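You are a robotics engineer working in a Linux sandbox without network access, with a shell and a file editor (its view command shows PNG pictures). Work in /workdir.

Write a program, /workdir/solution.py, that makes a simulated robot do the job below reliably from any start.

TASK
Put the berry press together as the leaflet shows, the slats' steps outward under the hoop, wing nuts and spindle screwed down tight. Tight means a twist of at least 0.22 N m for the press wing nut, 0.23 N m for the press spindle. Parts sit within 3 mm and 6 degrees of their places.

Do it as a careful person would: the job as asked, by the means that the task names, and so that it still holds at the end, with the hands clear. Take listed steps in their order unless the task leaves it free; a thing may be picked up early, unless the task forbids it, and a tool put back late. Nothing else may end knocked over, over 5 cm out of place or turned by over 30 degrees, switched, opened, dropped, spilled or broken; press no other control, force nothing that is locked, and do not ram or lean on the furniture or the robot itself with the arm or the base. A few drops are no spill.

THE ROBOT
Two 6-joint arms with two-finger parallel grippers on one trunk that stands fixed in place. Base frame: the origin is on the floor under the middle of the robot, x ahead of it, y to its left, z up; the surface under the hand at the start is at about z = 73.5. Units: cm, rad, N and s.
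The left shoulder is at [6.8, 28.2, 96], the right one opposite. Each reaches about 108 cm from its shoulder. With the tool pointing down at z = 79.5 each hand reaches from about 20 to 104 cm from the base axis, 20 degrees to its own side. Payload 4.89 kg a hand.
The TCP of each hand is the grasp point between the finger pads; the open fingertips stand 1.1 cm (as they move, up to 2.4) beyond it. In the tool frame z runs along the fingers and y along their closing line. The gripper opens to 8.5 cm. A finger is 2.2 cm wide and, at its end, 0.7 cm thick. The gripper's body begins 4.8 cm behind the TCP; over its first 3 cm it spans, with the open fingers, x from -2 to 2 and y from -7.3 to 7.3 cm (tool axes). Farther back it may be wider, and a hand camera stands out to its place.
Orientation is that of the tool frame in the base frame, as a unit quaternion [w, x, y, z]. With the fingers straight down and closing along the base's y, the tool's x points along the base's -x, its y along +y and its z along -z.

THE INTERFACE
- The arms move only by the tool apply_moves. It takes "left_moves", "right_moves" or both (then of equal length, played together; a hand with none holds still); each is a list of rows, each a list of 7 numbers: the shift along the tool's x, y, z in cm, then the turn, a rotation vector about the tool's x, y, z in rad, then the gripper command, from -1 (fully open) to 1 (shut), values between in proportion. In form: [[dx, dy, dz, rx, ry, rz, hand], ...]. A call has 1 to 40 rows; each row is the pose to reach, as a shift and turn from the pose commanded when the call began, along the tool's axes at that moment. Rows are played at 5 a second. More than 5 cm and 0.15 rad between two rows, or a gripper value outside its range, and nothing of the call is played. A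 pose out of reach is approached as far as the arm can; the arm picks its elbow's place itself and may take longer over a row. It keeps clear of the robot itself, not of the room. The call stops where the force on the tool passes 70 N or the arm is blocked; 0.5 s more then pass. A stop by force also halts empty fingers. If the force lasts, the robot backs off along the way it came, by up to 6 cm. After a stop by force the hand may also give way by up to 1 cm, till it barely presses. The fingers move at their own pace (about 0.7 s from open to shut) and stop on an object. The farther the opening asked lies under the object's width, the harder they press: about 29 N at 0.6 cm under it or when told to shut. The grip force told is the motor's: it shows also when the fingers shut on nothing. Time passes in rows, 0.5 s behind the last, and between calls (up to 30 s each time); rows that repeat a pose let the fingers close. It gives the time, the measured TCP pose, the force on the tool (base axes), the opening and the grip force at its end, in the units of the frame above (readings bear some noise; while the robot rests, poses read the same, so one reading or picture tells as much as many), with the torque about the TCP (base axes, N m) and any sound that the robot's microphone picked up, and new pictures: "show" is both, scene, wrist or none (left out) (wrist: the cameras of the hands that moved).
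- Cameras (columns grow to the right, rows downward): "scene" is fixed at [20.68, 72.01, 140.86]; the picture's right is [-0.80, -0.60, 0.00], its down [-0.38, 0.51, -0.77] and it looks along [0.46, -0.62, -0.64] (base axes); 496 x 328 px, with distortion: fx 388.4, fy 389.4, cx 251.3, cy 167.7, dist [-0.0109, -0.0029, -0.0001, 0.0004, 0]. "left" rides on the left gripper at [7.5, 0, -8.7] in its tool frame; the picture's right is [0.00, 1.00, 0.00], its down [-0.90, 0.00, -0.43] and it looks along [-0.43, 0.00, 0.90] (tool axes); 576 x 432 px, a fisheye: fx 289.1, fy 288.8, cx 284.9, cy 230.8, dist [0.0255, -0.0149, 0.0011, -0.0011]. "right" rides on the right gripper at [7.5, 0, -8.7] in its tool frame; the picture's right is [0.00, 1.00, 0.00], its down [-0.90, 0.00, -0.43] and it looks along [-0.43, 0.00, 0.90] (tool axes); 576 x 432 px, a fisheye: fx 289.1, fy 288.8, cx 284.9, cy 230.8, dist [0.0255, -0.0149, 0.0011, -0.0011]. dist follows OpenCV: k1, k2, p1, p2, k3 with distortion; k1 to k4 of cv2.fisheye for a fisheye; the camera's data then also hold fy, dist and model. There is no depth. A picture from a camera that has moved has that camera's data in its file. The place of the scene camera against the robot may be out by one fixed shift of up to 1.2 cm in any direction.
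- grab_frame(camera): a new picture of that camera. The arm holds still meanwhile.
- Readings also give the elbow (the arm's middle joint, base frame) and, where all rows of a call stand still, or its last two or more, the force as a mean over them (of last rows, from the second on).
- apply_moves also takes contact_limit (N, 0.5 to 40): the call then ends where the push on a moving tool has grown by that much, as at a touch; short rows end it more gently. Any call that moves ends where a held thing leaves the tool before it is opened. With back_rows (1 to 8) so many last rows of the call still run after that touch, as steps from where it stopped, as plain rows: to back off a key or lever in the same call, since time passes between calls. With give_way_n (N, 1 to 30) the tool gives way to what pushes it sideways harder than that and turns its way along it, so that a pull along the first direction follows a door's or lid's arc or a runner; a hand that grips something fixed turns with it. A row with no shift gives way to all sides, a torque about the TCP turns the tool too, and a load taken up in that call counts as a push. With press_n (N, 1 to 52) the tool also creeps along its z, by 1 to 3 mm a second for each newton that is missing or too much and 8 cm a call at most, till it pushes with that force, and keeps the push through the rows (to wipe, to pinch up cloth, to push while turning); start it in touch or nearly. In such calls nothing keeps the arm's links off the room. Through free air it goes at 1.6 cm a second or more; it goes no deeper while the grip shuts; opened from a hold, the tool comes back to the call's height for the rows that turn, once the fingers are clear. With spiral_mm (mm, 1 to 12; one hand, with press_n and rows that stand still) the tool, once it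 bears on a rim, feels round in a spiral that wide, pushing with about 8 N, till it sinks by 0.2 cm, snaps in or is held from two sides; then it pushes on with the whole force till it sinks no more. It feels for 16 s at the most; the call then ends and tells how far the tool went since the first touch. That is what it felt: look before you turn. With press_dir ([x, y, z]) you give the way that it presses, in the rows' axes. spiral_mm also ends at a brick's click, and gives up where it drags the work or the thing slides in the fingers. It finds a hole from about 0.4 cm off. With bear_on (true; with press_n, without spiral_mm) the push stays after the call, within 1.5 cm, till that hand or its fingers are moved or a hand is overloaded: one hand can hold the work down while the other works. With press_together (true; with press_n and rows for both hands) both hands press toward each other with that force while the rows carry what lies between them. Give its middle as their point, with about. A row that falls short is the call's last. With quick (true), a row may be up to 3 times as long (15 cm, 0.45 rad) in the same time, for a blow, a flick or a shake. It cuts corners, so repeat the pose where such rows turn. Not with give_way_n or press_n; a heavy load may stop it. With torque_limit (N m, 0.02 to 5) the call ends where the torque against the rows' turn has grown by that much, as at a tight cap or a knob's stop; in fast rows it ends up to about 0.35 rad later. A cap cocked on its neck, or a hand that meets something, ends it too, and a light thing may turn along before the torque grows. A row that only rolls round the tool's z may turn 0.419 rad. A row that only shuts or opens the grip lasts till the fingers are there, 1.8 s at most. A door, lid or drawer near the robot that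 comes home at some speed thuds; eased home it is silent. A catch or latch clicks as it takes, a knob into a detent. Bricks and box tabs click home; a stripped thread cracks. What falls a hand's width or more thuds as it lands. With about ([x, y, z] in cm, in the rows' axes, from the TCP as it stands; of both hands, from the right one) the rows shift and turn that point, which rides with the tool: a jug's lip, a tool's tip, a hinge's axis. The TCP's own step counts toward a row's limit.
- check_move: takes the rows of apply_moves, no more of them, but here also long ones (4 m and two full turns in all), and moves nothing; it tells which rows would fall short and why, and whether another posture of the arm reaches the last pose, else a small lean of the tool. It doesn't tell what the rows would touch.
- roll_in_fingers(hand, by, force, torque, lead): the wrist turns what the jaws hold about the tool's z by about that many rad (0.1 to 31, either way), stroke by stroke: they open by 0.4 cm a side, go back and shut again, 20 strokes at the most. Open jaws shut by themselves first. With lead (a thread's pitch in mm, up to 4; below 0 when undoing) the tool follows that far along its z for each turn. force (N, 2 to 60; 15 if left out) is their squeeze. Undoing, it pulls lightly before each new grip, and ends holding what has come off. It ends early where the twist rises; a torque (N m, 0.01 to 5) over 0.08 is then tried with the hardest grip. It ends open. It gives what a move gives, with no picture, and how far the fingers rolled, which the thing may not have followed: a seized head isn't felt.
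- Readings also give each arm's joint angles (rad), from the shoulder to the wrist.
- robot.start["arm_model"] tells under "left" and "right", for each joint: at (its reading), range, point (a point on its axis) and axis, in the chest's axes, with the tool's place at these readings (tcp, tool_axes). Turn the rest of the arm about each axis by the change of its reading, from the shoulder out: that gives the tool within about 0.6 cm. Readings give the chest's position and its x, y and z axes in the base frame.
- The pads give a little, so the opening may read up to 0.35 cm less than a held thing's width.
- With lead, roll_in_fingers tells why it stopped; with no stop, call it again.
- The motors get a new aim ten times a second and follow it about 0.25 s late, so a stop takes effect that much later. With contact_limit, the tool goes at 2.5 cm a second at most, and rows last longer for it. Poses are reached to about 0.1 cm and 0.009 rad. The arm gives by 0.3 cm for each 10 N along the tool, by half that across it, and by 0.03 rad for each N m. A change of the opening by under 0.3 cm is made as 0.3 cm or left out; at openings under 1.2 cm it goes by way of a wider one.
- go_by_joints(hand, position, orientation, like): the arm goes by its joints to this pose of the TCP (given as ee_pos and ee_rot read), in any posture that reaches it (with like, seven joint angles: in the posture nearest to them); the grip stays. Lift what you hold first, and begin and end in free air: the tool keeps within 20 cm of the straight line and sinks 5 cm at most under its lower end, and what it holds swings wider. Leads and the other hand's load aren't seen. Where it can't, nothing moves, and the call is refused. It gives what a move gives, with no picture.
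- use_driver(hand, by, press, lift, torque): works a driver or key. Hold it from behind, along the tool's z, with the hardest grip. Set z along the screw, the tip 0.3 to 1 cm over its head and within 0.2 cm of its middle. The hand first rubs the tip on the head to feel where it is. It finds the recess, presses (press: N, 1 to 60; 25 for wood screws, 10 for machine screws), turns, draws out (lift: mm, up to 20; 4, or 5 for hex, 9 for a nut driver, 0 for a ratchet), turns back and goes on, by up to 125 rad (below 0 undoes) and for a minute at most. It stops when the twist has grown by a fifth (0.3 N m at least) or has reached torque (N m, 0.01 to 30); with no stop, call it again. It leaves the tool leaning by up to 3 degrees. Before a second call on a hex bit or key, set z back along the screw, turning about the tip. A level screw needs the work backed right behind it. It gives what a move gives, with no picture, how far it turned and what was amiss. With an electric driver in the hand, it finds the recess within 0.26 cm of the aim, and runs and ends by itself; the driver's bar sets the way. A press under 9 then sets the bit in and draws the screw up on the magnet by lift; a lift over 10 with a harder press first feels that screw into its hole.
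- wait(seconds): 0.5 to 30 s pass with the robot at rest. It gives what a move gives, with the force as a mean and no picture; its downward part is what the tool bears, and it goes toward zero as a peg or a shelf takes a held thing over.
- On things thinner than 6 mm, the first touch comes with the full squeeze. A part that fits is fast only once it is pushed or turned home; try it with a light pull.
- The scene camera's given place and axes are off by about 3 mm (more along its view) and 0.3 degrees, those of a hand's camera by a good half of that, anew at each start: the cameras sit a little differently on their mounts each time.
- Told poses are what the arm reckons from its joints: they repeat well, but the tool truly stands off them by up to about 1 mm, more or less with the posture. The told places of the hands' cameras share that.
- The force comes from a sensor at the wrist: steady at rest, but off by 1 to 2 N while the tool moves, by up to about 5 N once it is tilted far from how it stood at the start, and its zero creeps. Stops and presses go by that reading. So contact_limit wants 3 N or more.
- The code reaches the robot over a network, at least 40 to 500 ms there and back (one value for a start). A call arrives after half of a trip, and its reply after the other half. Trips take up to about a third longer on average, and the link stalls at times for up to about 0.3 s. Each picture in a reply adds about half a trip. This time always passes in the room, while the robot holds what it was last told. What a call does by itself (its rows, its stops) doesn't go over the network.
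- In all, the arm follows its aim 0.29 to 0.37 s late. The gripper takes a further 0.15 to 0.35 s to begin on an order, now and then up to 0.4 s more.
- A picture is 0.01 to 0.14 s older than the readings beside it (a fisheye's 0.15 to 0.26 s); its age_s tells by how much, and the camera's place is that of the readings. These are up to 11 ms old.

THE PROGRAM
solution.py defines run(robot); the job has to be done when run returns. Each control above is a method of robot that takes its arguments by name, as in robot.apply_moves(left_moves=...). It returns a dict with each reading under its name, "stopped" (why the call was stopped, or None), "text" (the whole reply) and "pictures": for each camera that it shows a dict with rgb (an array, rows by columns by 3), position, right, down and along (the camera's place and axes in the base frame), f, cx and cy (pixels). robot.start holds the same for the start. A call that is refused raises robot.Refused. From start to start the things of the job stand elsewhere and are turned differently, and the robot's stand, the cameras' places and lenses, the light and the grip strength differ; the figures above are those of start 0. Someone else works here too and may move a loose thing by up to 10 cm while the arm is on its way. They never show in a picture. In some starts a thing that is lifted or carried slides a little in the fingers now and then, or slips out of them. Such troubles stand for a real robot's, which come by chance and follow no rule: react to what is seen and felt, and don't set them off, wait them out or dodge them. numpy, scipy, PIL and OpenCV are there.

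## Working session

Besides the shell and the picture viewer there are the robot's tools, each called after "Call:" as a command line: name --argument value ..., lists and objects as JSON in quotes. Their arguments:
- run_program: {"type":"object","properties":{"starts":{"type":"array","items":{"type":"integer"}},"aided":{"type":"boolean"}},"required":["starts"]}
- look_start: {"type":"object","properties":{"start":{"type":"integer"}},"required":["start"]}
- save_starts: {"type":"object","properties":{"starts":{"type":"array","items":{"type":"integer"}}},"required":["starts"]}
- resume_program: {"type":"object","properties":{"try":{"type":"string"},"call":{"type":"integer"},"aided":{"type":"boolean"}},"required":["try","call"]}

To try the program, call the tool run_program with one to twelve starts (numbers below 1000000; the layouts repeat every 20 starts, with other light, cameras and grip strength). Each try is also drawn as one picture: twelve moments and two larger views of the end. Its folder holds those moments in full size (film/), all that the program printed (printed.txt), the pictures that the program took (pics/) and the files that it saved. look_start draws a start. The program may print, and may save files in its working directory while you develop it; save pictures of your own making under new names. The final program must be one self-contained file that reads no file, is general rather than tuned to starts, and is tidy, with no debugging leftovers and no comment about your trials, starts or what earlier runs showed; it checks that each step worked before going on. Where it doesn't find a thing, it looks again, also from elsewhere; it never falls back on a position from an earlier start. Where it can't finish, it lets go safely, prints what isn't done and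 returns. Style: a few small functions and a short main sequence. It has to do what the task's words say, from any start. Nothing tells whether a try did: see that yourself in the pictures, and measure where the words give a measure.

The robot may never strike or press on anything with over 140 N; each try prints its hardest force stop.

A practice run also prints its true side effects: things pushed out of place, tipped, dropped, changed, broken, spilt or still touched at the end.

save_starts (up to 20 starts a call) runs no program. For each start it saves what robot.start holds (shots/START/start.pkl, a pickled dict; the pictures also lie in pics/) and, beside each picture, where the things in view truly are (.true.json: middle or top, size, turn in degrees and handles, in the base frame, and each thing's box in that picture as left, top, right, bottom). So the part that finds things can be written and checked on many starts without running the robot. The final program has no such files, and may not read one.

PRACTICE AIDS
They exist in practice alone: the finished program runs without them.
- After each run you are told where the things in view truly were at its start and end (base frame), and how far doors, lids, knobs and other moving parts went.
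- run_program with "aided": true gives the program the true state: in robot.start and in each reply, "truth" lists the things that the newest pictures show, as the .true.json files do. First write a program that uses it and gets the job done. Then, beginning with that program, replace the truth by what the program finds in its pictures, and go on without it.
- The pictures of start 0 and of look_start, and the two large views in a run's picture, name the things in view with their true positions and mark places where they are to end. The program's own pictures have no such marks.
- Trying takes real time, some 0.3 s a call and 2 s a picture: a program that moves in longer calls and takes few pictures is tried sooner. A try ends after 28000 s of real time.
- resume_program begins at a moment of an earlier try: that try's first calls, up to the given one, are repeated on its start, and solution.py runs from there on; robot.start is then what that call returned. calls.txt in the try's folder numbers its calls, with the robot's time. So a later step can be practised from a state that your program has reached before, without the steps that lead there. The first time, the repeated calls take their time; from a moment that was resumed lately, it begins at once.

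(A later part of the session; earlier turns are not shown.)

Call:
run_program --starts '[61,62,63,64,65,66,67,68,69,70,71,72]'

```text
start 61: the program ran to its end; ended at 1579 s after 623 calls; force stops 0; side effects: none; picture: runs/055_start61/film.png
truly, at the start (base frame, cm): berry press base middle [66.4, 6.5, 82.5], turned -90.0 degrees; basket slat middle [67.5, 46.0, 78.6], turned 180.0 degrees; basket slat middle [67.5, 39.2, 78.6], turned 180.0 degrees; basket slat middle [67.5, 32.4, 78.6], turned 180.0 degrees; basket slat middle [67.5, 25.6, 78.6], turned 180.0 degrees; basket slat middle [75.0, 46.0, 78.6], turned 180.0 degrees; basket slat middle [75.0, 39.2, 78.6], turned 180.0 degrees; basket slat middle [75.0, 32.4, 78.6], turned 180.0 degrees; basket slat middle [75.0, 25.6, 78.6], turned 180.0 degrees; basket hoop middle [58.6, 35.7, 75.6], turned -14.0 degrees; pressing plunger middle [75.5, -11.5, 77.5], turned -16.0 degrees; press pillar middle [74.5, -25.5, 79.4], turned -90.0 degrees; press pillar middle [74.5, -32.5, 79.4], turned -90.0 degrees; press beam middle [49.1, -19.9, 76.5], turned 72.0 degrees; press wing nut middle [66.4, -12.8, 75.4], turned 32.0 degrees; press wing nut middle [56.8, -17.5, 75.4], turned 95.0 degrees
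truly, at the end (base frame, cm): berry press base middle [66.4, 6.5, 82.5], turned -90.0 degrees; basket slat middle [67.5, 11.1, 81.2], turned 91.0 degrees; basket slat middle [72.2, 6.5, 81.2], turned -1.0 degrees; basket slat middle [64.2, 3.2, 81.2], turned -135.0 degrees; basket slat middle [62.8, 6.5, 81.2], turned 180.0 degrees; basket slat middle [67.5, 1.9, 81.2], turned -91.0 degrees; basket slat middle [70.7, 3.2, 81.2], turned -46.0 degrees; basket slat middle [70.8, 9.7, 81.2], turned 45.0 degrees; basket slat middle [64.2, 9.7, 81.2], turned 135.0 degrees; basket hoop middle [67.5, 6.6, 84.6], turned -91.0 degrees; pressing plunger middle [67.4, 6.5, 81.5], turned 12.0 degrees; press pillar middle [67.5, -2.4, 82.0], turned -22.0 degrees; press pillar middle [67.5, 15.3, 82.0], turned 10.0 degrees; press beam middle [67.6, 6.4, 88.4], turned 90.0 degrees; press wing nut middle [67.5, -2.3, 90.0], turned 164.0 degrees; press wing nut middle [67.5, 15.3, 90.0], turned -50.0 degrees
The wing nut is tight at 0.39 N m.
The wing nut is tight at 0.36 N m.
The spindle is tight at 0.37 N m.
The press is put together.

start 62: the program ran to its end; ended at 1544 s after 584 calls; force stops 0; side effects: none; picture: runs/055_start62/film.png
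truly, at the start (base frame, cm): berry press base middle [61.9, 5.7, 82.5], turned -91.0 degrees; basket slat middle [63.4, 45.2, 78.6], turned 179.0 degrees; basket slat middle [63.4, 38.4, 78.6], turned 179.0 degrees; basket slat middle [63.3, 31.6, 78.6], turned 179.0 degrees; basket slat middle [63.2, 24.8, 78.6], turned 179.0 degrees; basket slat middle [70.9, 45.1, 78.6], turned 179.0 degrees; basket slat middle [70.9, 38.3, 78.6], turned 179.0 degrees; basket slat middle [70.8, 31.5, 78.6], turned 179.0 degrees; basket slat middle [70.7, 24.7, 78.6], turned 179.0 degrees; basket hoop middle [50.8, 34.8, 75.9], turned -1.0 degrees; pressing plunger middle [69.7, -14.7, 77.5], turned -71.0 degrees; press pillar middle [69.7, -26.4, 79.4], turned -91.0 degrees; press pillar middle [69.6, -33.4, 79.4], turned -91.0 degrees; press beam middle [47.0, -30.5, 76.4], turned -92.0 degrees; press wing nut middle [51.7, -22.8, 75.4], turned -84.0 degrees; press wing nut middle [53.6, -11.3, 75.4], turned -108.0 degrees
truly, at the end (base frame, cm): berry press base middle [61.9, 5.6, 82.5], turned -91.0 degrees; basket slat middle [63.0, 10.3, 81.2], turned 89.0 degrees; basket slat middle [67.6, 5.5, 81.2], turned -1.0 degrees; basket slat middle [59.7, 2.4, 81.2], turned -135.0 degrees; basket slat middle [58.4, 5.7, 81.2], turned 179.0 degrees; basket slat middle [62.9, 1.0, 81.3], turned -93.0 degrees; basket slat middle [66.3, 2.3, 81.2], turned -46.0 degrees; basket slat middle [66.3, 8.9, 81.2], turned 45.0 degrees; basket slat middle [59.7, 8.9, 81.2], turned 134.0 degrees; basket hoop middle [63.0, 5.7, 84.6], turned -91.0 degrees; pressing plunger middle [63.0, 5.6, 81.5], turned -39.0 degrees; press pillar middle [62.8, -3.1, 82.0], turned -85.0 degrees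; press pillar middle [63.1, 14.5, 82.0], turned -17.0 degrees; press beam middle [63.0, 5.7, 88.4], turned -91.0 degrees; press wing nut middle [63.1, 14.4, 90.0], turned 129.0 degrees; press wing nut middle [62.9, -3.2, 90.0], turned -13.0 degrees
The wing nut is tight at 0.39 N m.
The wing nut is tight at 0.36 N m.
The spindle is tight at 0.36 N m.
The press is put together.

start 63: the program ran to its end; ended at 1638 s after 674 calls; force stops 0; side effects: none; picture: runs/055_start63/film.png
truly, at the start (base frame, cm): berry press base middle [71.4, 6.5, 82.5], turned -90.0 degrees; basket slat middle [72.5, 46.0, 78.6], turned 180.0 degrees; basket slat middle [72.5, 39.2, 78.6], turned 180.0 degrees; basket slat middle [72.5, 32.4, 78.6], turned 180.0 degrees; basket slat middle [72.5, 25.6, 78.6], turned 180.0 degrees; basket slat middle [80.0, 46.0, 78.6], turned 180.0 degrees; basket slat middle [80.0, 39.2, 78.6], turned 180.0 degrees; basket slat middle [80.0, 32.4, 78.6], turned 180.0 degrees; basket slat middle [80.0, 25.6, 78.6], turned 180.0 degrees; basket hoop middle [61.0, 40.1, 75.7], turned 97.0 degrees; pressing plunger middle [78.0, -16.0, 77.5], turned -90.0 degrees; press pillar middle [79.5, -25.5, 79.4], turned -90.0 degrees; press pillar middle [79.5, -32.5, 79.4], turned -90.0 degrees; press beam middle [56.4, -31.2, 76.3], turned 80.0 degrees; press wing nut middle [62.1, -10.9, 75.4], turned -139.0 degrees; press wing nut middle [63.8, -20.1, 75.4], turned -143.0 degrees
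truly, at the end (base frame, cm): berry press base middle [71.4, 6.5, 82.5], turned -90.0 degrees; basket slat middle [72.5, 11.1, 81.2], turned 90.0 degrees; basket slat middle [77.2, 6.4, 81.2], turned 0.0 degrees; basket slat middle [69.2, 3.2, 81.2], turned -134.0 degrees; basket slat middle [67.9, 6.4, 81.2], turned -179.0 degrees; basket slat middle [72.5, 1.7, 81.2], turned -90.0 degrees; basket slat middle [75.7, 3.2, 81.2], turned -45.0 degrees; basket slat middle [75.8, 9.7, 81.2], turned 45.0 degrees; basket slat middle [69.2, 9.7, 81.2], turned 136.0 degrees; basket hoop middle [72.5, 6.4, 84.6], turned 90.0 degrees; pressing plunger middle [72.4, 6.5, 81.5], turned -62.0 degrees; press pillar middle [72.5, -2.3, 82.0], turned -100.0 degrees; press pillar middle [72.5, 15.3, 82.0], turned -37.0 degrees; press beam middle [72.4, 6.5, 88.4], turned 90.0 degrees; press wing nut middle [72.5, -2.3, 90.0], turned -15.0 degrees; press wing nut middle [72.5, 15.3, 90.0], turned -51.0 degrees
Trouble: the plunger is not where it was
The wing nut is tight at 0.38 N m.
The wing nut is tight at 0.35 N m.
The spindle is tight at 0.41 N m.
The press is put together.

start 64: the program ran to its end; ended at 1406 s after 603 calls; force stops 0; side effects: none; picture: runs/055_start64/film.png
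truly, at the start (base frame, cm): berry press base middle [61.4, -8.5, 82.5], turned -90.0 degrees; basket slat middle [62.5, 31.0, 78.6], turned 180.0 degrees; basket slat middle [62.5, 24.2, 78.6], turned 180.0 degrees; basket slat middle [62.5, 17.4, 78.6], turned 180.0 degrees; basket slat middle [62.5, 10.6, 78.6], turned 180.0 degrees; basket slat middle [70.0, 31.0, 78.6], turned 180.0 degrees; basket slat middle [70.0, 24.2, 78.6], turned 180.0 degrees; basket slat middle [70.0, 17.4, 78.6], turned 180.0 degrees; basket slat middle [70.0, 10.6, 78.6], turned 180.0 degrees; basket hoop middle [50.0, 20.5, 75.9], turned 0.0 degrees; pressing plunger middle [68.0, -31.0, 77.5], turned -90.0 degrees; press pillar middle [69.5, -40.5, 79.4], turned -90.0 degrees; press pillar middle [69.5, -47.5, 79.4], turned -90.0 degrees; press beam middle [44.0, -32.6, 76.5], turned 100.0 degrees; press wing nut middle [51.6, -42.8, 75.4], turned -103.0 degrees; press wing nut middle [51.9, -30.4, 75.4], turned -8.0 degrees
truly, at the end (base frame, cm): berry press base middle [61.3, -8.5, 82.5], turned -90.0 degrees; basket slat middle [62.4, -3.9, 81.2], turned 92.0 degrees; basket slat middle [67.0, -8.6, 81.2], turned -1.0 degrees; basket slat middle [59.1, -11.8, 81.2], turned -133.0 degrees; basket slat middle [57.7, -8.5, 81.2], turned 180.0 degrees; basket slat middle [62.4, -13.1, 81.2], turned -91.0 degrees; basket slat middle [65.6, -11.8, 81.2], turned -46.0 degrees; basket slat middle [65.7, -5.2, 81.2], turned 46.0 degrees; basket slat middle [59.1, -5.3, 81.2], turned 136.0 degrees; basket hoop middle [62.4, -8.5, 84.6], turned -90.0 degrees; pressing plunger middle [62.3, -8.6, 81.5], turned -56.0 degrees; press pillar middle [62.3, -17.3, 82.0], turned -29.0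 degrees; press pillar middle [62.3, 0.2, 82.0], turned -28.0 degrees; press beam middle [62.3, -8.5, 88.4], turned 90.0 degrees; press wing nut middle [62.4, 0.3, 90.0], turned 167.0 degrees; press wing nut middle [62.4, -17.3, 90.0], turned 152.0 degrees
The wing nut is tight at 0.36 N m.
The wing nut is tight at 0.40 N m.
The spindle is tight at 0.38 N m.
The press is put together.

start 65: the program ran to its end; ended at 1645 s after 607 calls; force stops 0; side effects: none; picture: runs/055_start65/film.png
truly, at the start (base frame, cm): berry press base middle [71.3, 5.3, 82.5], turned -90.0 degrees; basket slat middle [72.6, 44.8, 78.6], turned 180.0 degrees; basket slat middle [72.6, 38.0, 78.6], turned 180.0 degrees; basket slat middle [72.5, 31.2, 78.6], turned 180.0 degrees; basket slat middle [72.5, 24.4, 78.6], turned 180.0 degrees; basket slat middle [80.1, 44.8, 78.6], turned 180.0 degrees; basket slat middle [80.1, 38.0, 78.6], turned 180.0 degrees; basket slat middle [80.0, 31.2, 78.6], turned 180.0 degrees; basket slat middle [80.0, 24.4, 78.6], turned 180.0 degrees; basket hoop middle [62.5, 39.6, 75.5], turned 170.0 degrees; pressing plunger middle [78.3, -13.9, 77.5], turned -84.0 degrees; press pillar middle [79.3, -26.7, 79.4], turned -90.0 degrees; press pillar middle [79.3, -33.7, 79.4], turned -90.0 degrees; press beam middle [54.3, -24.6, 76.6], turned 109.0 degrees; press wing nut middle [74.1, -22.7, 75.4], turned 138.0 degrees; press wing nut middle [67.4, -11.1, 75.4], turned -59.0 degrees
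truly, at the end (base frame, cm): berry press base middle [71.3, 5.4, 82.5], turned -91.0 degrees; basket slat middle [72.5, 10.0, 81.3], turned 91.0 degrees; basket slat middle [77.0, 5.3, 81.2], turned -1.0 degrees; basket slat middle [69.0, 2.2, 81.2], turned -136.0 degrees; basket slat middle [67.7, 5.5, 81.2], turned 180.0 degrees; basket slat middle [72.3, 0.7, 81.2], turned -92.0 degrees; basket slat middle [75.6, 2.0, 81.2], turned -46.0 degrees; basket slat middle [75.7, 8.6, 81.2], turned 45.0 degrees; basket slat middle [69.2, 8.7, 81.2], turned 134.0 degrees; basket hoop middle [72.4, 5.3, 84.6], turned 90.0 degrees; pressing plunger middle [72.3, 5.3, 81.5], turned -55.0 degrees; press pillar middle [72.3, -3.4, 82.0], turned -114.0 degrees; press pillar middle [72.5, 14.2, 82.0], turned -68.0 degrees; press beam middle [72.4, 5.4, 88.4], turned 89.0 degrees; press wing nut middle [72.5, 14.2, 90.0], turned -8.0 degrees; press wing nut middle [72.3, -3.4, 90.0], turned 118.0 degrees
The wing nut is tight at 0.41 N m.
The wing nut is tight at 0.37 N m.
The spindle is tight at 0.38 N m.
The press is put together.

start 66: the program ran to its end; ended at 1543 s after 650 calls; force stops 0; side effects: none; picture: runs/055_start66/film.png
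truly, at the start (base frame, cm): berry press base middle [56.9, 8.8, 82.5], turned -91.0 degrees; basket slat middle [58.7, 48.3, 78.6], turned 179.0 degrees; basket slat middle [58.6, 41.5, 78.6], turned 179.0 degrees; basket slat middle [58.5, 34.7, 78.6], turned 179.0 degrees; basket slat middle [58.4, 27.9, 78.6], turned 179.0 degrees; basket slat middle [66.2, 48.2, 78.6], turned 179.0 degrees; basket slat middle [66.1, 41.4, 78.6], turned 179.0 degrees; basket slat middle [66.0, 34.6, 78.6], turned 179.0 degrees; basket slat middle [65.9, 27.8, 78.6], turned 179.0 degrees; basket hoop middle [48.6, 34.3, 75.6], turned -19.0 degrees; pressing plunger middle [61.8, -9.2, 77.5], turned 160.0 degrees; press pillar middle [64.5, -23.3, 79.4], turned -91.0 degrees; press pillar middle [64.4, -30.3, 79.4], turned -91.0 degrees; press beam middle [41.6, -19.9, 76.6], turned -91.0 degrees; press wing nut middle [55.1, -23.5, 75.4], turned -121.0 degrees; press wing nut middle [47.8, -21.2, 75.4], turned 102.0 degrees
truly, at the end (base frame, cm): berry press base middle [57.5, 8.3, 82.5], turned -104.0 degrees; basket slat middle [59.7, 12.5, 81.2], turned 76.0 degrees; basket slat middle [63.1, 6.9, 81.2], turned -13.0 degrees; basket slat middle [54.6, 5.6, 81.2], turned -148.0 degrees; basket slat middle [54.1, 9.1, 81.2], turned 167.0 degrees; basket slat middle [57.4, 3.5, 81.3], turned -106.0 degrees; basket slat middle [61.0, 4.1, 81.2], turned -59.0 degrees; basket slat middle [62.6, 10.4, 81.2], turned 32.0 degrees; basket slat middle [56.2, 12.0, 81.2], turned 121.0 degrees; basket hoop middle [58.6, 8.1, 84.6], turned -104.0 degrees; pressing plunger middle [58.5, 8.0, 81.5], turned 161.0 degrees; press pillar middle [56.5, -0.5, 82.0], turned -54.0 degrees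; press pillar middle [60.7, 16.6, 82.0], turned -55.0 degrees; press beam middle [58.6, 8.1, 88.4], turned -104.0 degrees; press wing nut middle [56.5, -0.5, 90.0], turned -23.0 degrees; press wing nut middle [60.7, 16.5, 90.0], turned -63.0 degrees
The wing nut is tight at 0.40 N m.
The wing nut is tight at 0.38 N m.
Trouble: the fingers missed the spindle
The spindle is tight at 0.35 N m.
The press is put together.

start 67: the program ran to its end; ended at 1415 s after 602 calls; force stops 0; side effects: none; picture: runs/055_start67/film.png
truly, at the start (base frame, cm): berry press base middle [71.4, -3.5, 82.5], turned -90.0 degrees; basket slat middle [72.5, 36.0, 78.6], turned 180.0 degrees; basket slat middle [72.5, 29.2, 78.6], turned 180.0 degrees; basket slat middle [72.5, 22.4, 78.6], turned 180.0 degrees; basket slat middle [72.5, 15.6, 78.6], turned 180.0 degrees; basket slat middle [80.0, 36.0, 78.6], turned 180.0 degrees; basket slat middle [80.0, 29.2, 78.6], turned 180.0 degrees; basket slat middle [80.0, 22.4, 78.6], turned 180.0 degrees; basket slat middle [80.0, 15.6, 78.6], turned 180.0 degrees; basket hoop middle [60.0, 25.5, 75.9], turned 0.0 degrees; pressing plunger middle [80.7, -22.3, 77.5], turned -134.0 degrees; press pillar middle [79.5, -35.5, 79.4], turned -90.0 degrees; press pillar middle [79.5, -42.5, 79.4], turned -90.0 degrees; press beam middle [56.5, -32.5, 76.6], turned -90.0 degrees; press wing nut middle [74.8, -33.7, 75.4], turned -162.0 degrees; press wing nut middle [70.7, -22.3, 75.4], turned -133.0 degrees
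truly, at the end (base frame, cm): berry press base middle [71.3, -3.5, 82.5], turned -90.0 degrees; basket slat middle [72.5, 1.0, 81.2], turned 90.0 degrees; basket slat middle [77.1, -3.5, 81.2], turned -1.0 degrees; basket slat middle [69.2, -6.8, 81.2], turned -134.0 degrees; basket slat middle [67.8, -3.6, 81.2], turned -178.0 degrees; basket slat middle [72.4, -8.2, 81.2], turned -90.0 degrees; basket slat middle [75.8, -0.2, 81.2], turned 44.0 degrees; basket slat middle [69.1, -0.3, 81.2], turned 136.0 degrees; basket hoop middle [72.5, -3.6, 84.6], turned 90.0 degrees; pressing plunger middle [72.4, -3.5, 81.5], turned -101.0 degrees; press pillar middle [72.3, -12.4, 82.0], turned -81.0 degrees; press pillar middle [72.5, 5.3, 82.0], turned -7.0 degrees; press beam middle [72.4, -3.6, 88.4], turned 90.0 degrees; press wing nut middle [72.5, 5.3, 90.0], turned -11.0 degrees; press wing nut middle [72.4, -12.3, 90.0], turned -25.0 degrees; press spindle middle [72.4, -3.6, 89.2], turned 144.0 degrees
The wing nut is tight at 0.36 N m.
The wing nut is tight at 0.35 N m.
The spindle is tight at 0.35 N m.
The press is put together.

start 68: the program ran to its end; ended at 2012 s after 727 calls; force stops 0; side effects: none; picture: runs/055_start68/film.png
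truly, at the start (base frame, cm): berry press base middle [76.4, 1.5, 82.5], turned -90.0 degrees; basket slat middle [77.5, 41.0, 78.6], turned 180.0 degrees; basket slat middle [77.5, 34.2, 78.6], turned 180.0 degrees; basket slat middle [77.5, 27.4, 78.6], turned 180.0 degrees; basket slat middle [77.5, 20.6, 78.6], turned 180.0 degrees; basket slat middle [85.0, 41.0, 78.6], turned 180.0 degrees; basket slat middle [85.0, 34.2, 78.6], turned 180.0 degrees; basket slat middle [85.0, 27.4, 78.6], turned 180.0 degrees; basket slat middle [85.0, 20.6, 78.6], turned 180.0 degrees; basket hoop middle [65.7, 32.8, 75.9], turned 149.0 degrees; pressing plunger middle [83.0, -21.0, 77.5], turned -90.0 degrees; press pillar middle [84.5, -30.5, 79.4], turned -90.0 degrees; press pillar middle [84.5, -37.5, 79.4], turned -90.0 degrees; press beam middle [61.4, -31.2, 76.6], turned -69.0 degrees; press wing nut middle [72.1, -34.5, 75.4], turned -102.0 degrees; press wing nut middle [80.0, -35.1, 75.4], turned 82.0 degrees
truly, at the end (base frame, cm): berry press base middle [76.4, 1.5, 82.5], turned -90.0 degrees; basket slat middle [77.6, 6.2, 81.2], turned 90.0 degrees; basket slat middle [82.2, 1.5, 81.2], turned 1.0 degrees; basket slat middle [74.3, -1.8, 81.3], turned -134.0 degrees; basket slat middle [72.9, 1.5, 81.2], turned -180.0 degrees; basket slat middle [77.6, -3.1, 81.3], turned -90.0 degrees; basket slat middle [80.8, -1.8, 81.2], turned -45.0 degrees; basket slat middle [80.8, 4.8, 81.2], turned 45.0 degrees; basket slat middle [74.2, 4.8, 81.2], turned 136.0 degrees; basket hoop middle [77.6, 1.7, 84.6], turned -88.0 degrees; pressing plunger middle [77.4, 1.5, 81.5], turned -61.0 degrees; press pillar middle [77.4, -7.4, 82.0], turned -35.0 degrees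; press pillar middle [77.6, 10.3, 82.0], turned -19.0 degrees; press beam middle [77.6, 1.5, 88.4], turned 90.0 degrees; press wing nut middle [77.5, -7.3, 90.0], turned -22.0 degrees; press wing nut middle [77.5, 10.3, 90.0], turned 128.0 degrees
Trouble: the plunger slipped out of the fingers
Trouble: the plunger slipped out of the fingers
The wing nut is tight at 0.40 N m.
The wing nut is tight at 0.43 N m.
Trouble: the spindle slipped out of the fingers
The spindle is tight at 0.36 N m.
The press is put together.

start 69: the program ran to its end; ended at 2179 s after 726 calls; force stops 0; side effects: none; picture: runs/055_start69/film.png
truly, at the start (base frame, cm): berry press base middle [56.7, -7.8, 82.5], turned -91.0 degrees; basket slat middle [58.2, 31.7, 78.6], turned 179.0 degrees; basket slat middle [58.1, 24.9, 78.6], turned 179.0 degrees; basket slat middle [58.1, 18.1, 78.6], turned 179.0 degrees; basket slat middle [58.0, 11.3, 78.6], turned 179.0 degrees; basket slat middle [65.7, 31.7, 78.6], turned 179.0 degrees; basket slat middle [65.6, 24.9, 78.6], turned 179.0 degrees; basket slat middle [65.6, 18.1, 78.6], turned 179.0 degrees; basket slat middle [65.5, 11.3, 78.6], turned 179.0 degrees; basket hoop middle [47.4, 27.0, 75.7], turned -149.0 degrees; pressing plunger middle [63.4, -28.3, 77.5], turned 171.0 degrees; press pillar middle [64.5, -39.8, 79.4], turned -91.0 degrees; press pillar middle [64.4, -46.8, 79.4], turned -91.0 degrees; press beam middle [43.6, -49.1, 76.0], turned 97.0 degrees; press wing nut middle [53.1, -35.5, 75.4], turned 15.0 degrees; press wing nut middle [54.3, -40.3, 75.4], turned -162.0 degrees
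truly, at the end (base frame, cm): berry press base middle [56.7, -7.8, 82.5], turned -91.0 degrees; basket slat middle [57.8, -3.2, 81.3], turned 89.0 degrees; basket slat middle [62.5, -7.8, 81.2], turned -1.0 degrees; basket slat middle [54.5, -11.0, 81.2], turned -134.0 degrees; basket slat middle [53.2, -7.8, 81.2], turned -179.0 degrees; basket slat middle [57.8, -12.5, 81.2], turned -90.0 degrees; basket slat middle [61.1, -11.1, 81.2], turned -47.0 degrees; basket slat middle [61.1, -4.5, 81.2], turned 46.0 degrees; basket slat middle [54.6, -4.5, 81.2], turned 136.0 degrees; basket hoop middle [57.8, -7.9, 84.6], turned 91.0 degrees; pressing plunger middle [57.8, -7.8, 81.5], turned -159.0 degrees; press pillar middle [57.7, -16.5, 82.0], turned -101.0 degrees; press pillar middle [58.0, 1.1, 82.0], turned -81.0 degrees; press beam middle [57.9, -7.9, 88.4], turned -91.0 degrees; press wing nut middle [56.1, -24.1, 75.4], turned 71.0 degrees; press wing nut middle [57.9, 1.0, 90.0], turned -10.0 degrees
Trouble: the slat slipped out of the fingers
Trouble: the slat is not where it was
Trouble: the hoop is not where it was
The wing nut is tight at 0.37 N m.
Trouble: the wing nut slipped out of the fingers
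Trouble: no hand gets at the wing nut
Trouble: no hand gets at the wing nut
Trouble: no hand gets at the wing nut
Trouble: no hand gets at the wing nut
Trouble: no hand gets at the wing nut
Trouble: no hand gets at the wing nut
Trouble: no hand gets at the wing nut
Not fitted: wing nut, spindle.

start 70: the program ran to its end; ended at 1460 s after 630 calls; force stops 0; side effects: none; picture: runs/055_start70/film.png
truly, at the start (base frame, cm): berry press base middle [71.7, 5.9, 82.5], turned -89.0 degrees; basket slat middle [72.2, 45.4, 78.6], turned -179.0 degrees; basket slat middle [72.3, 38.6, 78.6], turned -179.0 degrees; basket slat middle [72.4, 31.8, 78.6], turned -179.0 degrees; basket slat middle [72.5, 25.0, 78.6], turned -179.0 degrees; basket slat middle [79.7, 45.5, 78.6], turned -179.0 degrees; basket slat middle [79.8, 38.7, 78.6], turned -179.0 degrees; basket slat middle [79.9, 32.0, 78.6], turned -179.0 degrees; basket slat middle [80.0, 25.2, 78.6], turned -179.0 degrees; basket hoop middle [61.0, 35.0, 75.9], turned 99.0 degrees; pressing plunger middle [77.3, -13.2, 77.5], turned 54.0 degrees; press pillar middle [80.4, -25.9, 79.4], turned -89.0 degrees; press pillar middle [80.5, -32.9, 79.4], turned -89.0 degrees; press beam middle [57.1, -33.1, 76.2], turned 116.0 degrees; press wing nut middle [71.0, -26.8, 75.4], turned -66.0 degrees; press wing nut middle [62.4, -10.8, 75.4], turned -165.0 degrees
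truly, at the end (base frame, cm): berry press base middle [71.7, 5.9, 82.5], turned -89.0 degrees; basket slat middle [72.7, 10.6, 81.3], turned 91.0 degrees; basket slat middle [77.5, 6.0, 81.2], turned 1.0 degrees; basket slat middle [69.5, 2.6, 81.2], turned -134.0 degrees; basket slat middle [68.1, 5.9, 81.2], turned -178.0 degrees; basket slat middle [72.9, 1.2, 81.2], turned -88.0 degrees; basket slat middle [76.1, 2.7, 81.2], turned -44.0 degrees; basket slat middle [76.0, 9.3, 81.2], turned 46.0 degrees; basket slat middle [69.5, 9.1, 81.2], turned 137.0 degrees; basket hoop middle [72.8, 5.9, 84.6], turned 92.0 degrees; pressing plunger middle [72.7, 6.0, 81.5], turned 74.0 degrees; press pillar middle [73.0, -2.9, 82.0], turned -22.0 degrees; press pillar middle [72.6, 14.8, 82.0], turned -7.0 degrees; press beam middle [72.7, 5.9, 88.4], turned -89.0 degrees; press wing nut middle [73.0, -2.9, 90.0], turned 159.0 degrees; press wing nut middle [72.6, 14.7, 90.0], turned -48.0 degrees
The wing nut is tight at 0.39 N m.
The wing nut is tight at 0.46 N m.
The spindle is tight at 0.39 N m.
The press is put together.

start 71: the program ran to its end; ended at 1398 s after 611 calls; force stops 0; side effects: none; picture: runs/055_start71/film.png
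truly, at the start (base frame, cm): berry press base middle [71.4, -3.5, 82.5], turned -90.0 degrees; basket slat middle [72.5, 36.0, 78.6], turned 180.0 degrees; basket slat middle [72.5, 29.2, 78.6], turned 180.0 degrees; basket slat middle [72.5, 22.4, 78.6], turned 180.0 degrees; basket slat middle [72.5, 15.6, 78.6], turned 180.0 degrees; basket slat middle [80.0, 36.0, 78.6], turned 180.0 degrees; basket slat middle [80.0, 29.2, 78.6], turned 180.0 degrees; basket slat middle [80.0, 22.4, 78.6], turned 180.0 degrees; basket slat middle [80.0, 15.6, 78.6], turned 180.0 degrees; basket hoop middle [60.0, 25.5, 75.9], turned 0.0 degrees; pressing plunger middle [78.0, -26.0, 77.5], turned -90.0 degrees; press pillar middle [79.5, -35.5, 79.4], turned -90.0 degrees; press pillar middle [79.5, -42.5, 79.4], turned -90.0 degrees; press beam middle [56.4, -28.8, 76.5], turned 59.0 degrees; press wing nut middle [75.2, -39.2, 75.4], turned 80.0 degrees; press wing nut middle [70.3, -31.8, 75.4], turned 171.0 degrees
truly, at the end (base frame, cm): berry press base middle [71.1, -3.5, 82.5], turned -91.0 degrees; basket slat middle [72.3, 1.1, 81.2], turned 88.0 degrees; basket slat middle [76.8, -3.6, 81.2], turned -2.0 degrees; basket slat middle [68.8, -6.7, 81.2], turned -136.0 degrees; basket slat middle [67.5, -3.4, 81.2], turned 180.0 degrees; basket slat middle [72.0, -8.2, 81.2], turned -92.0 degrees; basket slat middle [75.5, -0.3, 81.2], turned 44.0 degrees; basket slat middle [69.0, -0.1, 81.2], turned 134.0 degrees; basket hoop middle [72.2, -3.5, 84.6], turned 89.0 degrees; pressing plunger middle [72.0, -3.5, 81.5], turned -55.0 degrees; press pillar middle [72.0, -12.4, 82.0], turned -32.0 degrees; press pillar middle [72.4, 5.3, 82.0], turned -9.0 degrees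; press beam middle [72.2, -3.6, 88.4], turned 89.0 degrees; press wing nut middle [72.4, 5.3, 90.0], turned 168.0 degrees; press wing nut middle [72.0, -12.3, 90.0], turned -25.0 degrees; press spindle middle [72.2, -3.6, 89.2], turned 168.0 degrees
The wing nut is tight at 0.35 N m.
The wing nut is tight at 0.37 N m.
The spindle is tight at 0.36 N m.
The press is put together.

start 72: the program ran to its end; ended at 1542 s after 592 calls; force stops 0; side effects: none; picture: runs/055_start72/film.png
truly, at the start (base frame, cm): berry press base middle [56.4, 1.5, 82.5], turned -90.0 degrees; basket slat middle [57.5, 41.0, 78.6], turned 180.0 degrees; basket slat middle [57.5, 34.2, 78.6], turned 180.0 degrees; basket slat middle [57.5, 27.4, 78.6], turned 180.0 degrees; basket slat middle [57.5, 20.6, 78.6], turned 180.0 degrees; basket slat middle [65.0, 41.0, 78.6], turned 180.0 degrees; basket slat middle [65.0, 34.2, 78.6], turned 180.0 degrees; basket slat middle [65.0, 27.4, 78.6], turned 180.0 degrees; basket slat middle [65.0, 20.6, 78.6], turned 180.0 degrees; basket hoop middle [45.2, 38.3, 75.6], turned -154.0 degrees; pressing plunger middle [63.0, -21.0, 77.5], turned -90.0 degrees; press pillar middle [64.5, -30.5, 79.4], turned -90.0 degrees; press pillar middle [64.5, -37.5, 79.4], turned -90.0 degrees; press beam middle [41.5, -27.5, 76.6], turned -90.0 degrees; press wing nut middle [47.8, -20.3, 75.4], turned 14.0 degrees; press wing nut middle [59.8, -35.2, 75.4], turned 142.0 degrees
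truly, at the end (base frame, cm): berry press base middle [56.5, 1.4, 82.5], turned -90.0 degrees; basket slat middle [57.6, 6.1, 81.2], turned 90.0 degrees; basket slat middle [62.2, 1.5, 81.2], turned 1.0 degrees; basket slat middle [54.3, -1.8, 81.2], turned -134.0 degrees; basket slat middle [52.9, 1.5, 81.2], turned 180.0 degrees; basket slat middle [57.7, -3.1, 81.3], turned -91.0 degrees; basket slat middle [60.9, -1.8, 81.2], turned -45.0 degrees; basket slat middle [60.8, 4.8, 81.2], turned 47.0 degrees; basket slat middle [54.3, 4.8, 81.2], turned 134.0 degrees; basket hoop middle [57.6, 1.5, 84.6], turned -90.0 degrees; pressing plunger middle [57.5, 1.5, 81.5], turned -58.0 degrees; press pillar middle [57.5, -7.4, 82.0], turned -37.0 degrees; press pillar middle [57.6, 10.3, 82.0], turned -27.0 degrees; press beam middle [57.6, 1.5, 88.4], turned -90.0 degrees; press wing nut middle [57.6, -7.4, 90.0], turned 163.0 degrees; press wing nut middle [57.6, 10.2, 90.0], turned -4.0 degrees
The wing nut is tight at 0.41 N m.
The wing nut is tight at 0.36 N m.
The spindle is tight at 0.38 N m.
The press is put together.
```

View /workdir/runs/055_start69/film.png

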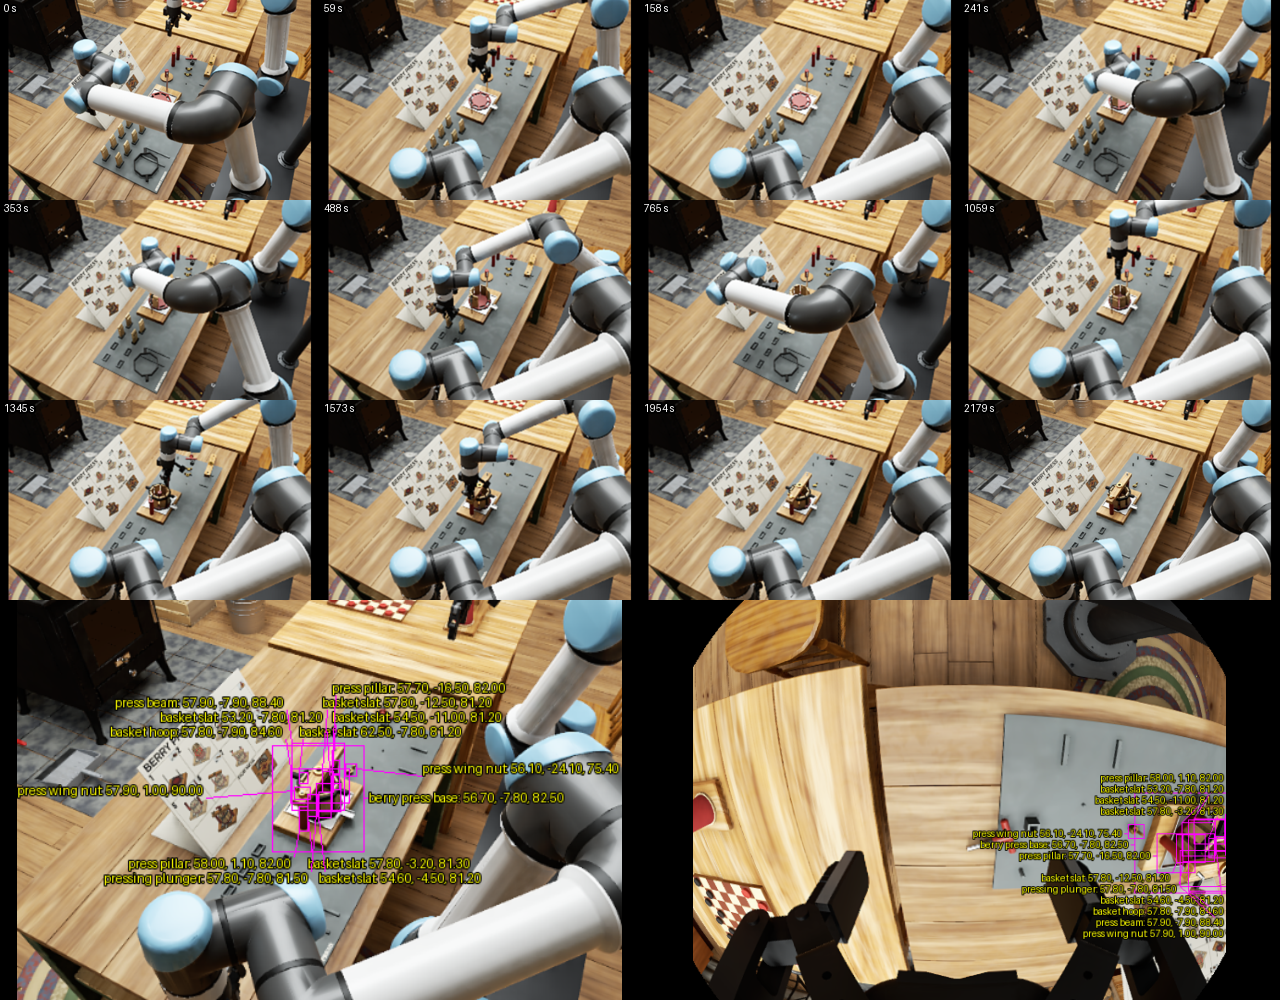

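View /workdir/runs/055_start66/film.png

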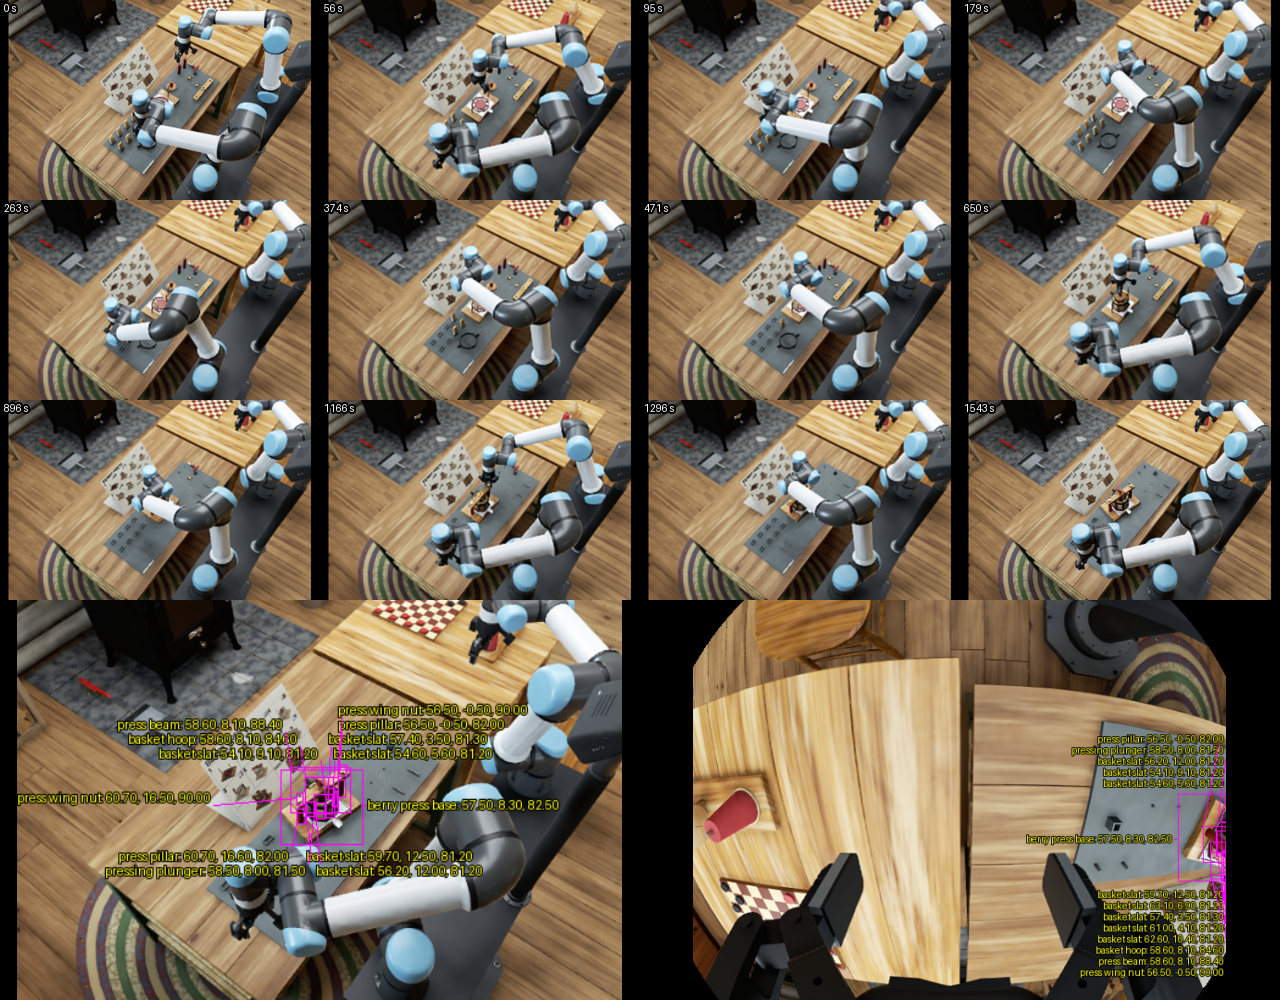

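```bash
cd /workdir; cp -r src /tmp/src_055; cp solution.py /tmp/solution_055.py; cat keep.py; ls runs/055_start66 runs/055_start66/pics | head -20; tail -130 runs/055_start66/calls.txt | cut -c1-160 | head -135; cat dev.py resume.py h_resume.py
```

```text
"""python3 keep.py 039 : compact JPEG copies of a run's hand-camera pictures, for offline fitting"""
import sys,glob,os,pickle,cv2
from vis import load
os.makedirs('/workdir/keep',exist_ok=True)
for d in glob.glob(f'/workdir/runs/{sys.argv[1]}_*'):
    out=[]
    for f in sorted(glob.glob(d+'/pics/*.png'),key=lambda f:int(os.path.basename(f).split('_')[0])):
        if 'scene' in f: continue
        c=load(f); c['rgb']=cv2.imencode('.jpg',c['rgb'][...,::-1],[cv2.IMWRITE_JPEG_QUALITY,94,cv2.IMWRITE_JPEG_SAMPLING_FACTOR,cv2.IMWRITE_JPEG_SAMPLING_FACTOR_444])[1]; out.append(c)
    pickle.dump(out,open('/workdir/keep/'+os.path.basename(d)+'.pkl','wb'))
runs/055_start66:
calls.txt
film
film.png
pics
printed.txt
solution.py

runs/055_start66/pics:
000_left.json
000_left.png
000_right.json
000_right.png
000_scene.json
000_scene.png
001_left.json
001_left.png
002_right.json
002_right.png
007_left.json
521 1210.6 s apply_moves
522 1210.6 s grab_frame
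523 1219.7 s apply_moves
524 1221.0 s apply_moves
525 1221.1 s grab_frame
526 1226.0 s apply_moves
527 1226.1 s grab_frame
528 1229.5 s apply_moves
529 1232.7 s apply_moves
530 1234.3 s apply_moves
531 1236.0 s apply_moves
532 1237.8 s apply_moves
533 1243.2 s apply_moves
534 1244.6 s apply_moves
535 1249.8 s apply_moves
536 1251.1 s apply_moves
537 1251.2 s grab_frame
538 1255.8 s apply_moves
539 1255.9 s grab_frame
540 1257.4 s apply_moves
541 1257.4 s grab_frame
542 1259.6 s apply_moves
543 1261.5 s apply_moves
544 1263.5 s apply_moves
545 1264.6 s apply_moves
546 1265.8 s apply_moves
547 1269.3 s apply_moves
548 1272.3 s apply_moves
549 1273.2 s apply_moves
550 1275.7 s apply_moves
551 1277.0 s apply_moves
552 1279.2 s apply_moves
553 1282.7 s apply_moves
554 1285.8 s apply_moves
555 1286.7 s apply_moves
556 1289.1 s apply_moves
557 1290.4 s apply_moves
558 1292.8 s apply_moves
559 1295.6 s apply_moves
560 1297.2 s apply_moves
561 1304.5 s apply_moves
562 1305.9 s apply_moves
563 1306.0 s grab_frame
564 1310.8 s apply_moves
565 1310.9 s grab_frame
566 1315.7 s apply_moves
567 1315.8 s grab_frame
568 1323.2 s apply_moves
569 1324.5 s apply_moves
570 1324.6 s grab_frame
571 1330.4 s apply_moves
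572 1330.7 s grab_frame
573 1336.1 s apply_moves
574 1337.4 s apply_moves
575 1337.5 s grab_frame
576 1340.7 s apply_moves
577 1342.1 s apply_moves
578 1347.3 s apply_moves
579 1348.6 s apply_moves
580 1348.7 s grab_frame
581 1354.5 s apply_moves
582 1354.6 s grab_frame
583 1359.9 s apply_moves
584 1360.0 s grab_frame
585 1393.8 s apply_moves
586 1395.2 s apply_moves
587 1399.9 s apply_moves
588 1401.3 s apply_moves
589 1401.3 s grab_frame
590 1406.3 s apply_moves
591 1406.4 s grab_frame
592 1407.8 s apply_moves
593 1407.9 s grab_frame
594 1409.8 s apply_moves
595 1411.9 s apply_moves
596 1413.9 s apply_moves
597 1415.0 s apply_moves
598 1416.1 s apply_moves
599 1419.2 s apply_moves
600 1422.0 s apply_moves
601 1423.0 s apply_moves
602 1425.3 s apply_moves
603 1426.7 s apply_moves
604 1428.9 s apply_moves
605 1432.9 s apply_moves
606 1436.0 s apply_moves
607 1437.0 s apply_moves
608 1439.3 s apply_moves
609 1441.7 s apply_moves
610 1445.3 s apply_moves
611 1447.9 s apply_moves
612 1448.9 s apply_moves
613 1451.2 s apply_moves
614 1453.6 s apply_moves
615 1456.7 s apply_moves
616 1458.9 s apply_moves
617 1459.8 s apply_moves
618 1462.1 s apply_moves
619 1464.5 s apply_moves
620 1468.0 s apply_moves
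621 1470.8 s apply_moves
622 1471.8 s apply_moves
623 1474.1 s apply_moves
624 1476.5 s apply_moves
625 1484.4 s apply_moves
626 1487.0 s apply_moves
627 1487.9 s apply_moves
628 1490.3 s apply_moves
629 1492.7 s apply_moves
630 1500.2 s apply_moves
631 1503.2 s apply_moves
632 1504.2 s apply_moves
633 1506.5 s apply_moves
634 1508.7 s apply_moves
635 1511.2 s apply_moves
636 1512.2 s apply_moves
637 1513.1 s apply_moves
638 1514.0 s apply_moves
639 1515.0 s apply_moves
640 1516.7 s apply_moves
641 1518.5 s apply_moves
642 1518.6 s grab_frame
643 1526.0 s apply_moves
644 1526.1 s grab_frame
645 1530.9 s apply_moves
646 1531.0 s grab_frame
647 1535.8 s apply_moves
648 1535.9 s grab_frame
649 1542.0 s apply_moves
650 1543.3 s apply_moves
import glob,os,sys,json,pickle,time
from vis import load,mont,plane,grid
for f in sorted(glob.glob('/workdir/src/[a-z]_*.py')): exec(compile(open(f).read(),f,'exec'))
np.set_printoptions(precision=3,suppress=True,linewidth=200)
CAM={'left':[7.45,0.025,-8.79],'right':[7.53,-0.16,-8.655]}
def mkview(path,opening=8.5,mount=None):
    c=load(path); side='left' if 'left' in os.path.basename(path) else 'right'
    v=View(c,np.eye(4),opening,np.zeros(6) if mount is None else mount)
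    M=pose(CAM[side]); M[:3,:3]=np.array([[0,1,0],[-0.9029,0,-0.4299],[-0.4299,0,0.9029]]).T
    v.tool=v.told@inv(M); v.raw=c; return v
def overlay(v,items,blockers=(),size=500,margin=12,draw=True):
    pts=[]
    for sh,fr in items:
        p,_=sh.edges(fr,v.camera[:3,3]); pts.append(v.pixels(p[v.shows(p,blockers)]))
    px=np.vstack(pts)
    if not len(px): return np.zeros((size,size,3),np.uint8)
    c=(px.min(0)+px.max(0))/2; s=size/((px.max(0)-px.min(0)).max()+2*margin)
    im=cv2.warpAffine(np.clip(v.rgb,0,255).astype(np.uint8),np.array([[-s,0,size/2+s*c[0]],[0,-s,size/2+s*c[1]]]),(size,size),flags=cv2.INTER_CUBIC)
    if draw:
        for q in (c-px)*s+size/2: cv2.circle(im,(int(q[0]*16),int(q[1]*16)),14,(0,255,60),-1,cv2.LINE_AA,4)
    return im
def measure(make,par,frame,views,slack,free=None,blockers=(),calibrate=False,reaches=(4,3,2,2,2,1.5,1.5)):
    """fit shape parameters together with the pose"""
    par=dict(par); free=free or list(par); guess=frame
    for reach in reaches:
        sh=make(**par); A=[];B=[];W=[]
        dS=[]
        for k in free:
            for e in (1e-4,-1e-4):
                s2=make(**{**par,k:par[k]+e}).samples
                if len(s2)==len(sh.samples): dS.append((s2[:,0]-sh.samples[:,0])/e); break
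        from scipy.spatial import cKDTree
        tree=cKDTree(sh.samples[:,0])
        for v in views:
            rows,m,w=edge_equations(v,sh,frame,pose(frame[:3,3]),reach,blockers)
            idx=tree.query(put(inv(frame),v.match(sh,frame,reach,blockers)[0]))[1]
            A.append(np.c_[rows,np.stack([np.sum(rows[:,:3]*(d[idx]@frame[:3,:3].T),1) for d in dS],1)]);B.append(m);W.append(w)
        A=np.vstack(A);B=np.concatenate(B);W=np.concatenate(W)
        K=np.diag(np.r_[slack,np.array([.3]*3+[.006]*3)*(1 if calibrate else 1e-4),[0.3]*len(free)]**-2.)
        gone=np.r_[offset(guess,frame),views[0].mount*calibrate,np.zeros(len(free))];x=np.zeros(len(K))
        for sc in (reach,reach/2,reach/3,reach/4):
            Wt=A.T*W/(1+((B-A@x)/sc)**2)**2; x=np.linalg.solve(Wt@A+K,Wt@B-K@gone)
        frame=moved(frame,x[:3],x[3:6]); views[0].mount+=x[6:12]*calibrate
        for k,d in zip(free,x[12:]): par[k]+=d
    print({k:round(float(v),3) for k,v in par.items()},show(frame),'mount',views[0].mount)
    return par,frame
def show(f): return f"{f[:3,3].round(2)} rot {np.degrees(Rotation.from_matrix(f[:3,:3]).as_euler('ZYX')).round(1)}"
def DBG(*a): print(*[show(x) if isinstance(x,np.ndarray) and x.shape==(4,4) else x for x in a])
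class Run:
    """a dev try: views and states by index"""
    def __init__(s,d):
        s.d=d; D=pickle.load(open(glob.glob(d+'/**/dbg.pkl',recursive=True)[0],'rb')); s.views,s.states=D['views'],D['states']
        s.files=[f for f in sorted(glob.glob(d+'/pics/*.png'),key=lambda f:int(os.path.basename(f).split('_')[0])) if 'scene' not in f][-len(s.views):]
        s.kept=None if s.files else pickle.load(open('/workdir/keep/'+os.path.basename(d)+'.pkl','rb'))[-len(s.views):]
    def view(s,i):
        m=s.views[i]; c=load(s.files[i]) if s.files else {**s.kept[i],'rgb':cv2.imdecode(s.kept[i]['rgb'],1)[...,::-1].copy()}; assert np.allclose(c['position'],m['told'][:3,3],atol=.02)
        v=View(c,m['tool'],m['opening'],m['mount']); v.raw=c; return v
    def bench(s,call):
        st=s.states[max(k for k in s.states if k<=call)]; b=fake_bench(0)
        _restore(b,st)
        return b
def fake_bench(i):
    class R: start=pickle.load(open(f'/workdir/shots/{i}/start.pkl','rb'))
    return Bench(R)
_d=open('/workdir/src/debug.py').read(); exec(_d[_d.index('def _restore'):_d.index('class _Spy')])
"""python3 resume.py TRY CALL body.py : builds a dev solution that restores the bench state and runs body (def main(bench))"""
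import sys,pickle,subprocess
d,call,body=sys.argv[1],int(sys.argv[2]),sys.argv[3]
S=pickle.load(open(f'/workdir/runs/{d}/dbg.pkl','rb'))['states']
st=S[max(k for k in S if k<=call)]
open('/tmp/_x.py','w').write(f"\n_ST={st!r}\n"+open(body).read()+f"\ndef _main(robot):\n    _N['calls']={call}\n    bench=Bench(robot); _restore(bench,_ST); main(bench)\n")
subprocess.run(['python3','/workdir/build.py','dev','/tmp/_x.py'])
_job = _main
def main(bench):
    Bench.changes = lambda self, area, index=0: area[0]
    bench.first_areas = [1]; bench.begun = set(bench.fitted)
    globals()['Bench'] = lambda robot: bench
    _job(bench.arms[0].robot)
```

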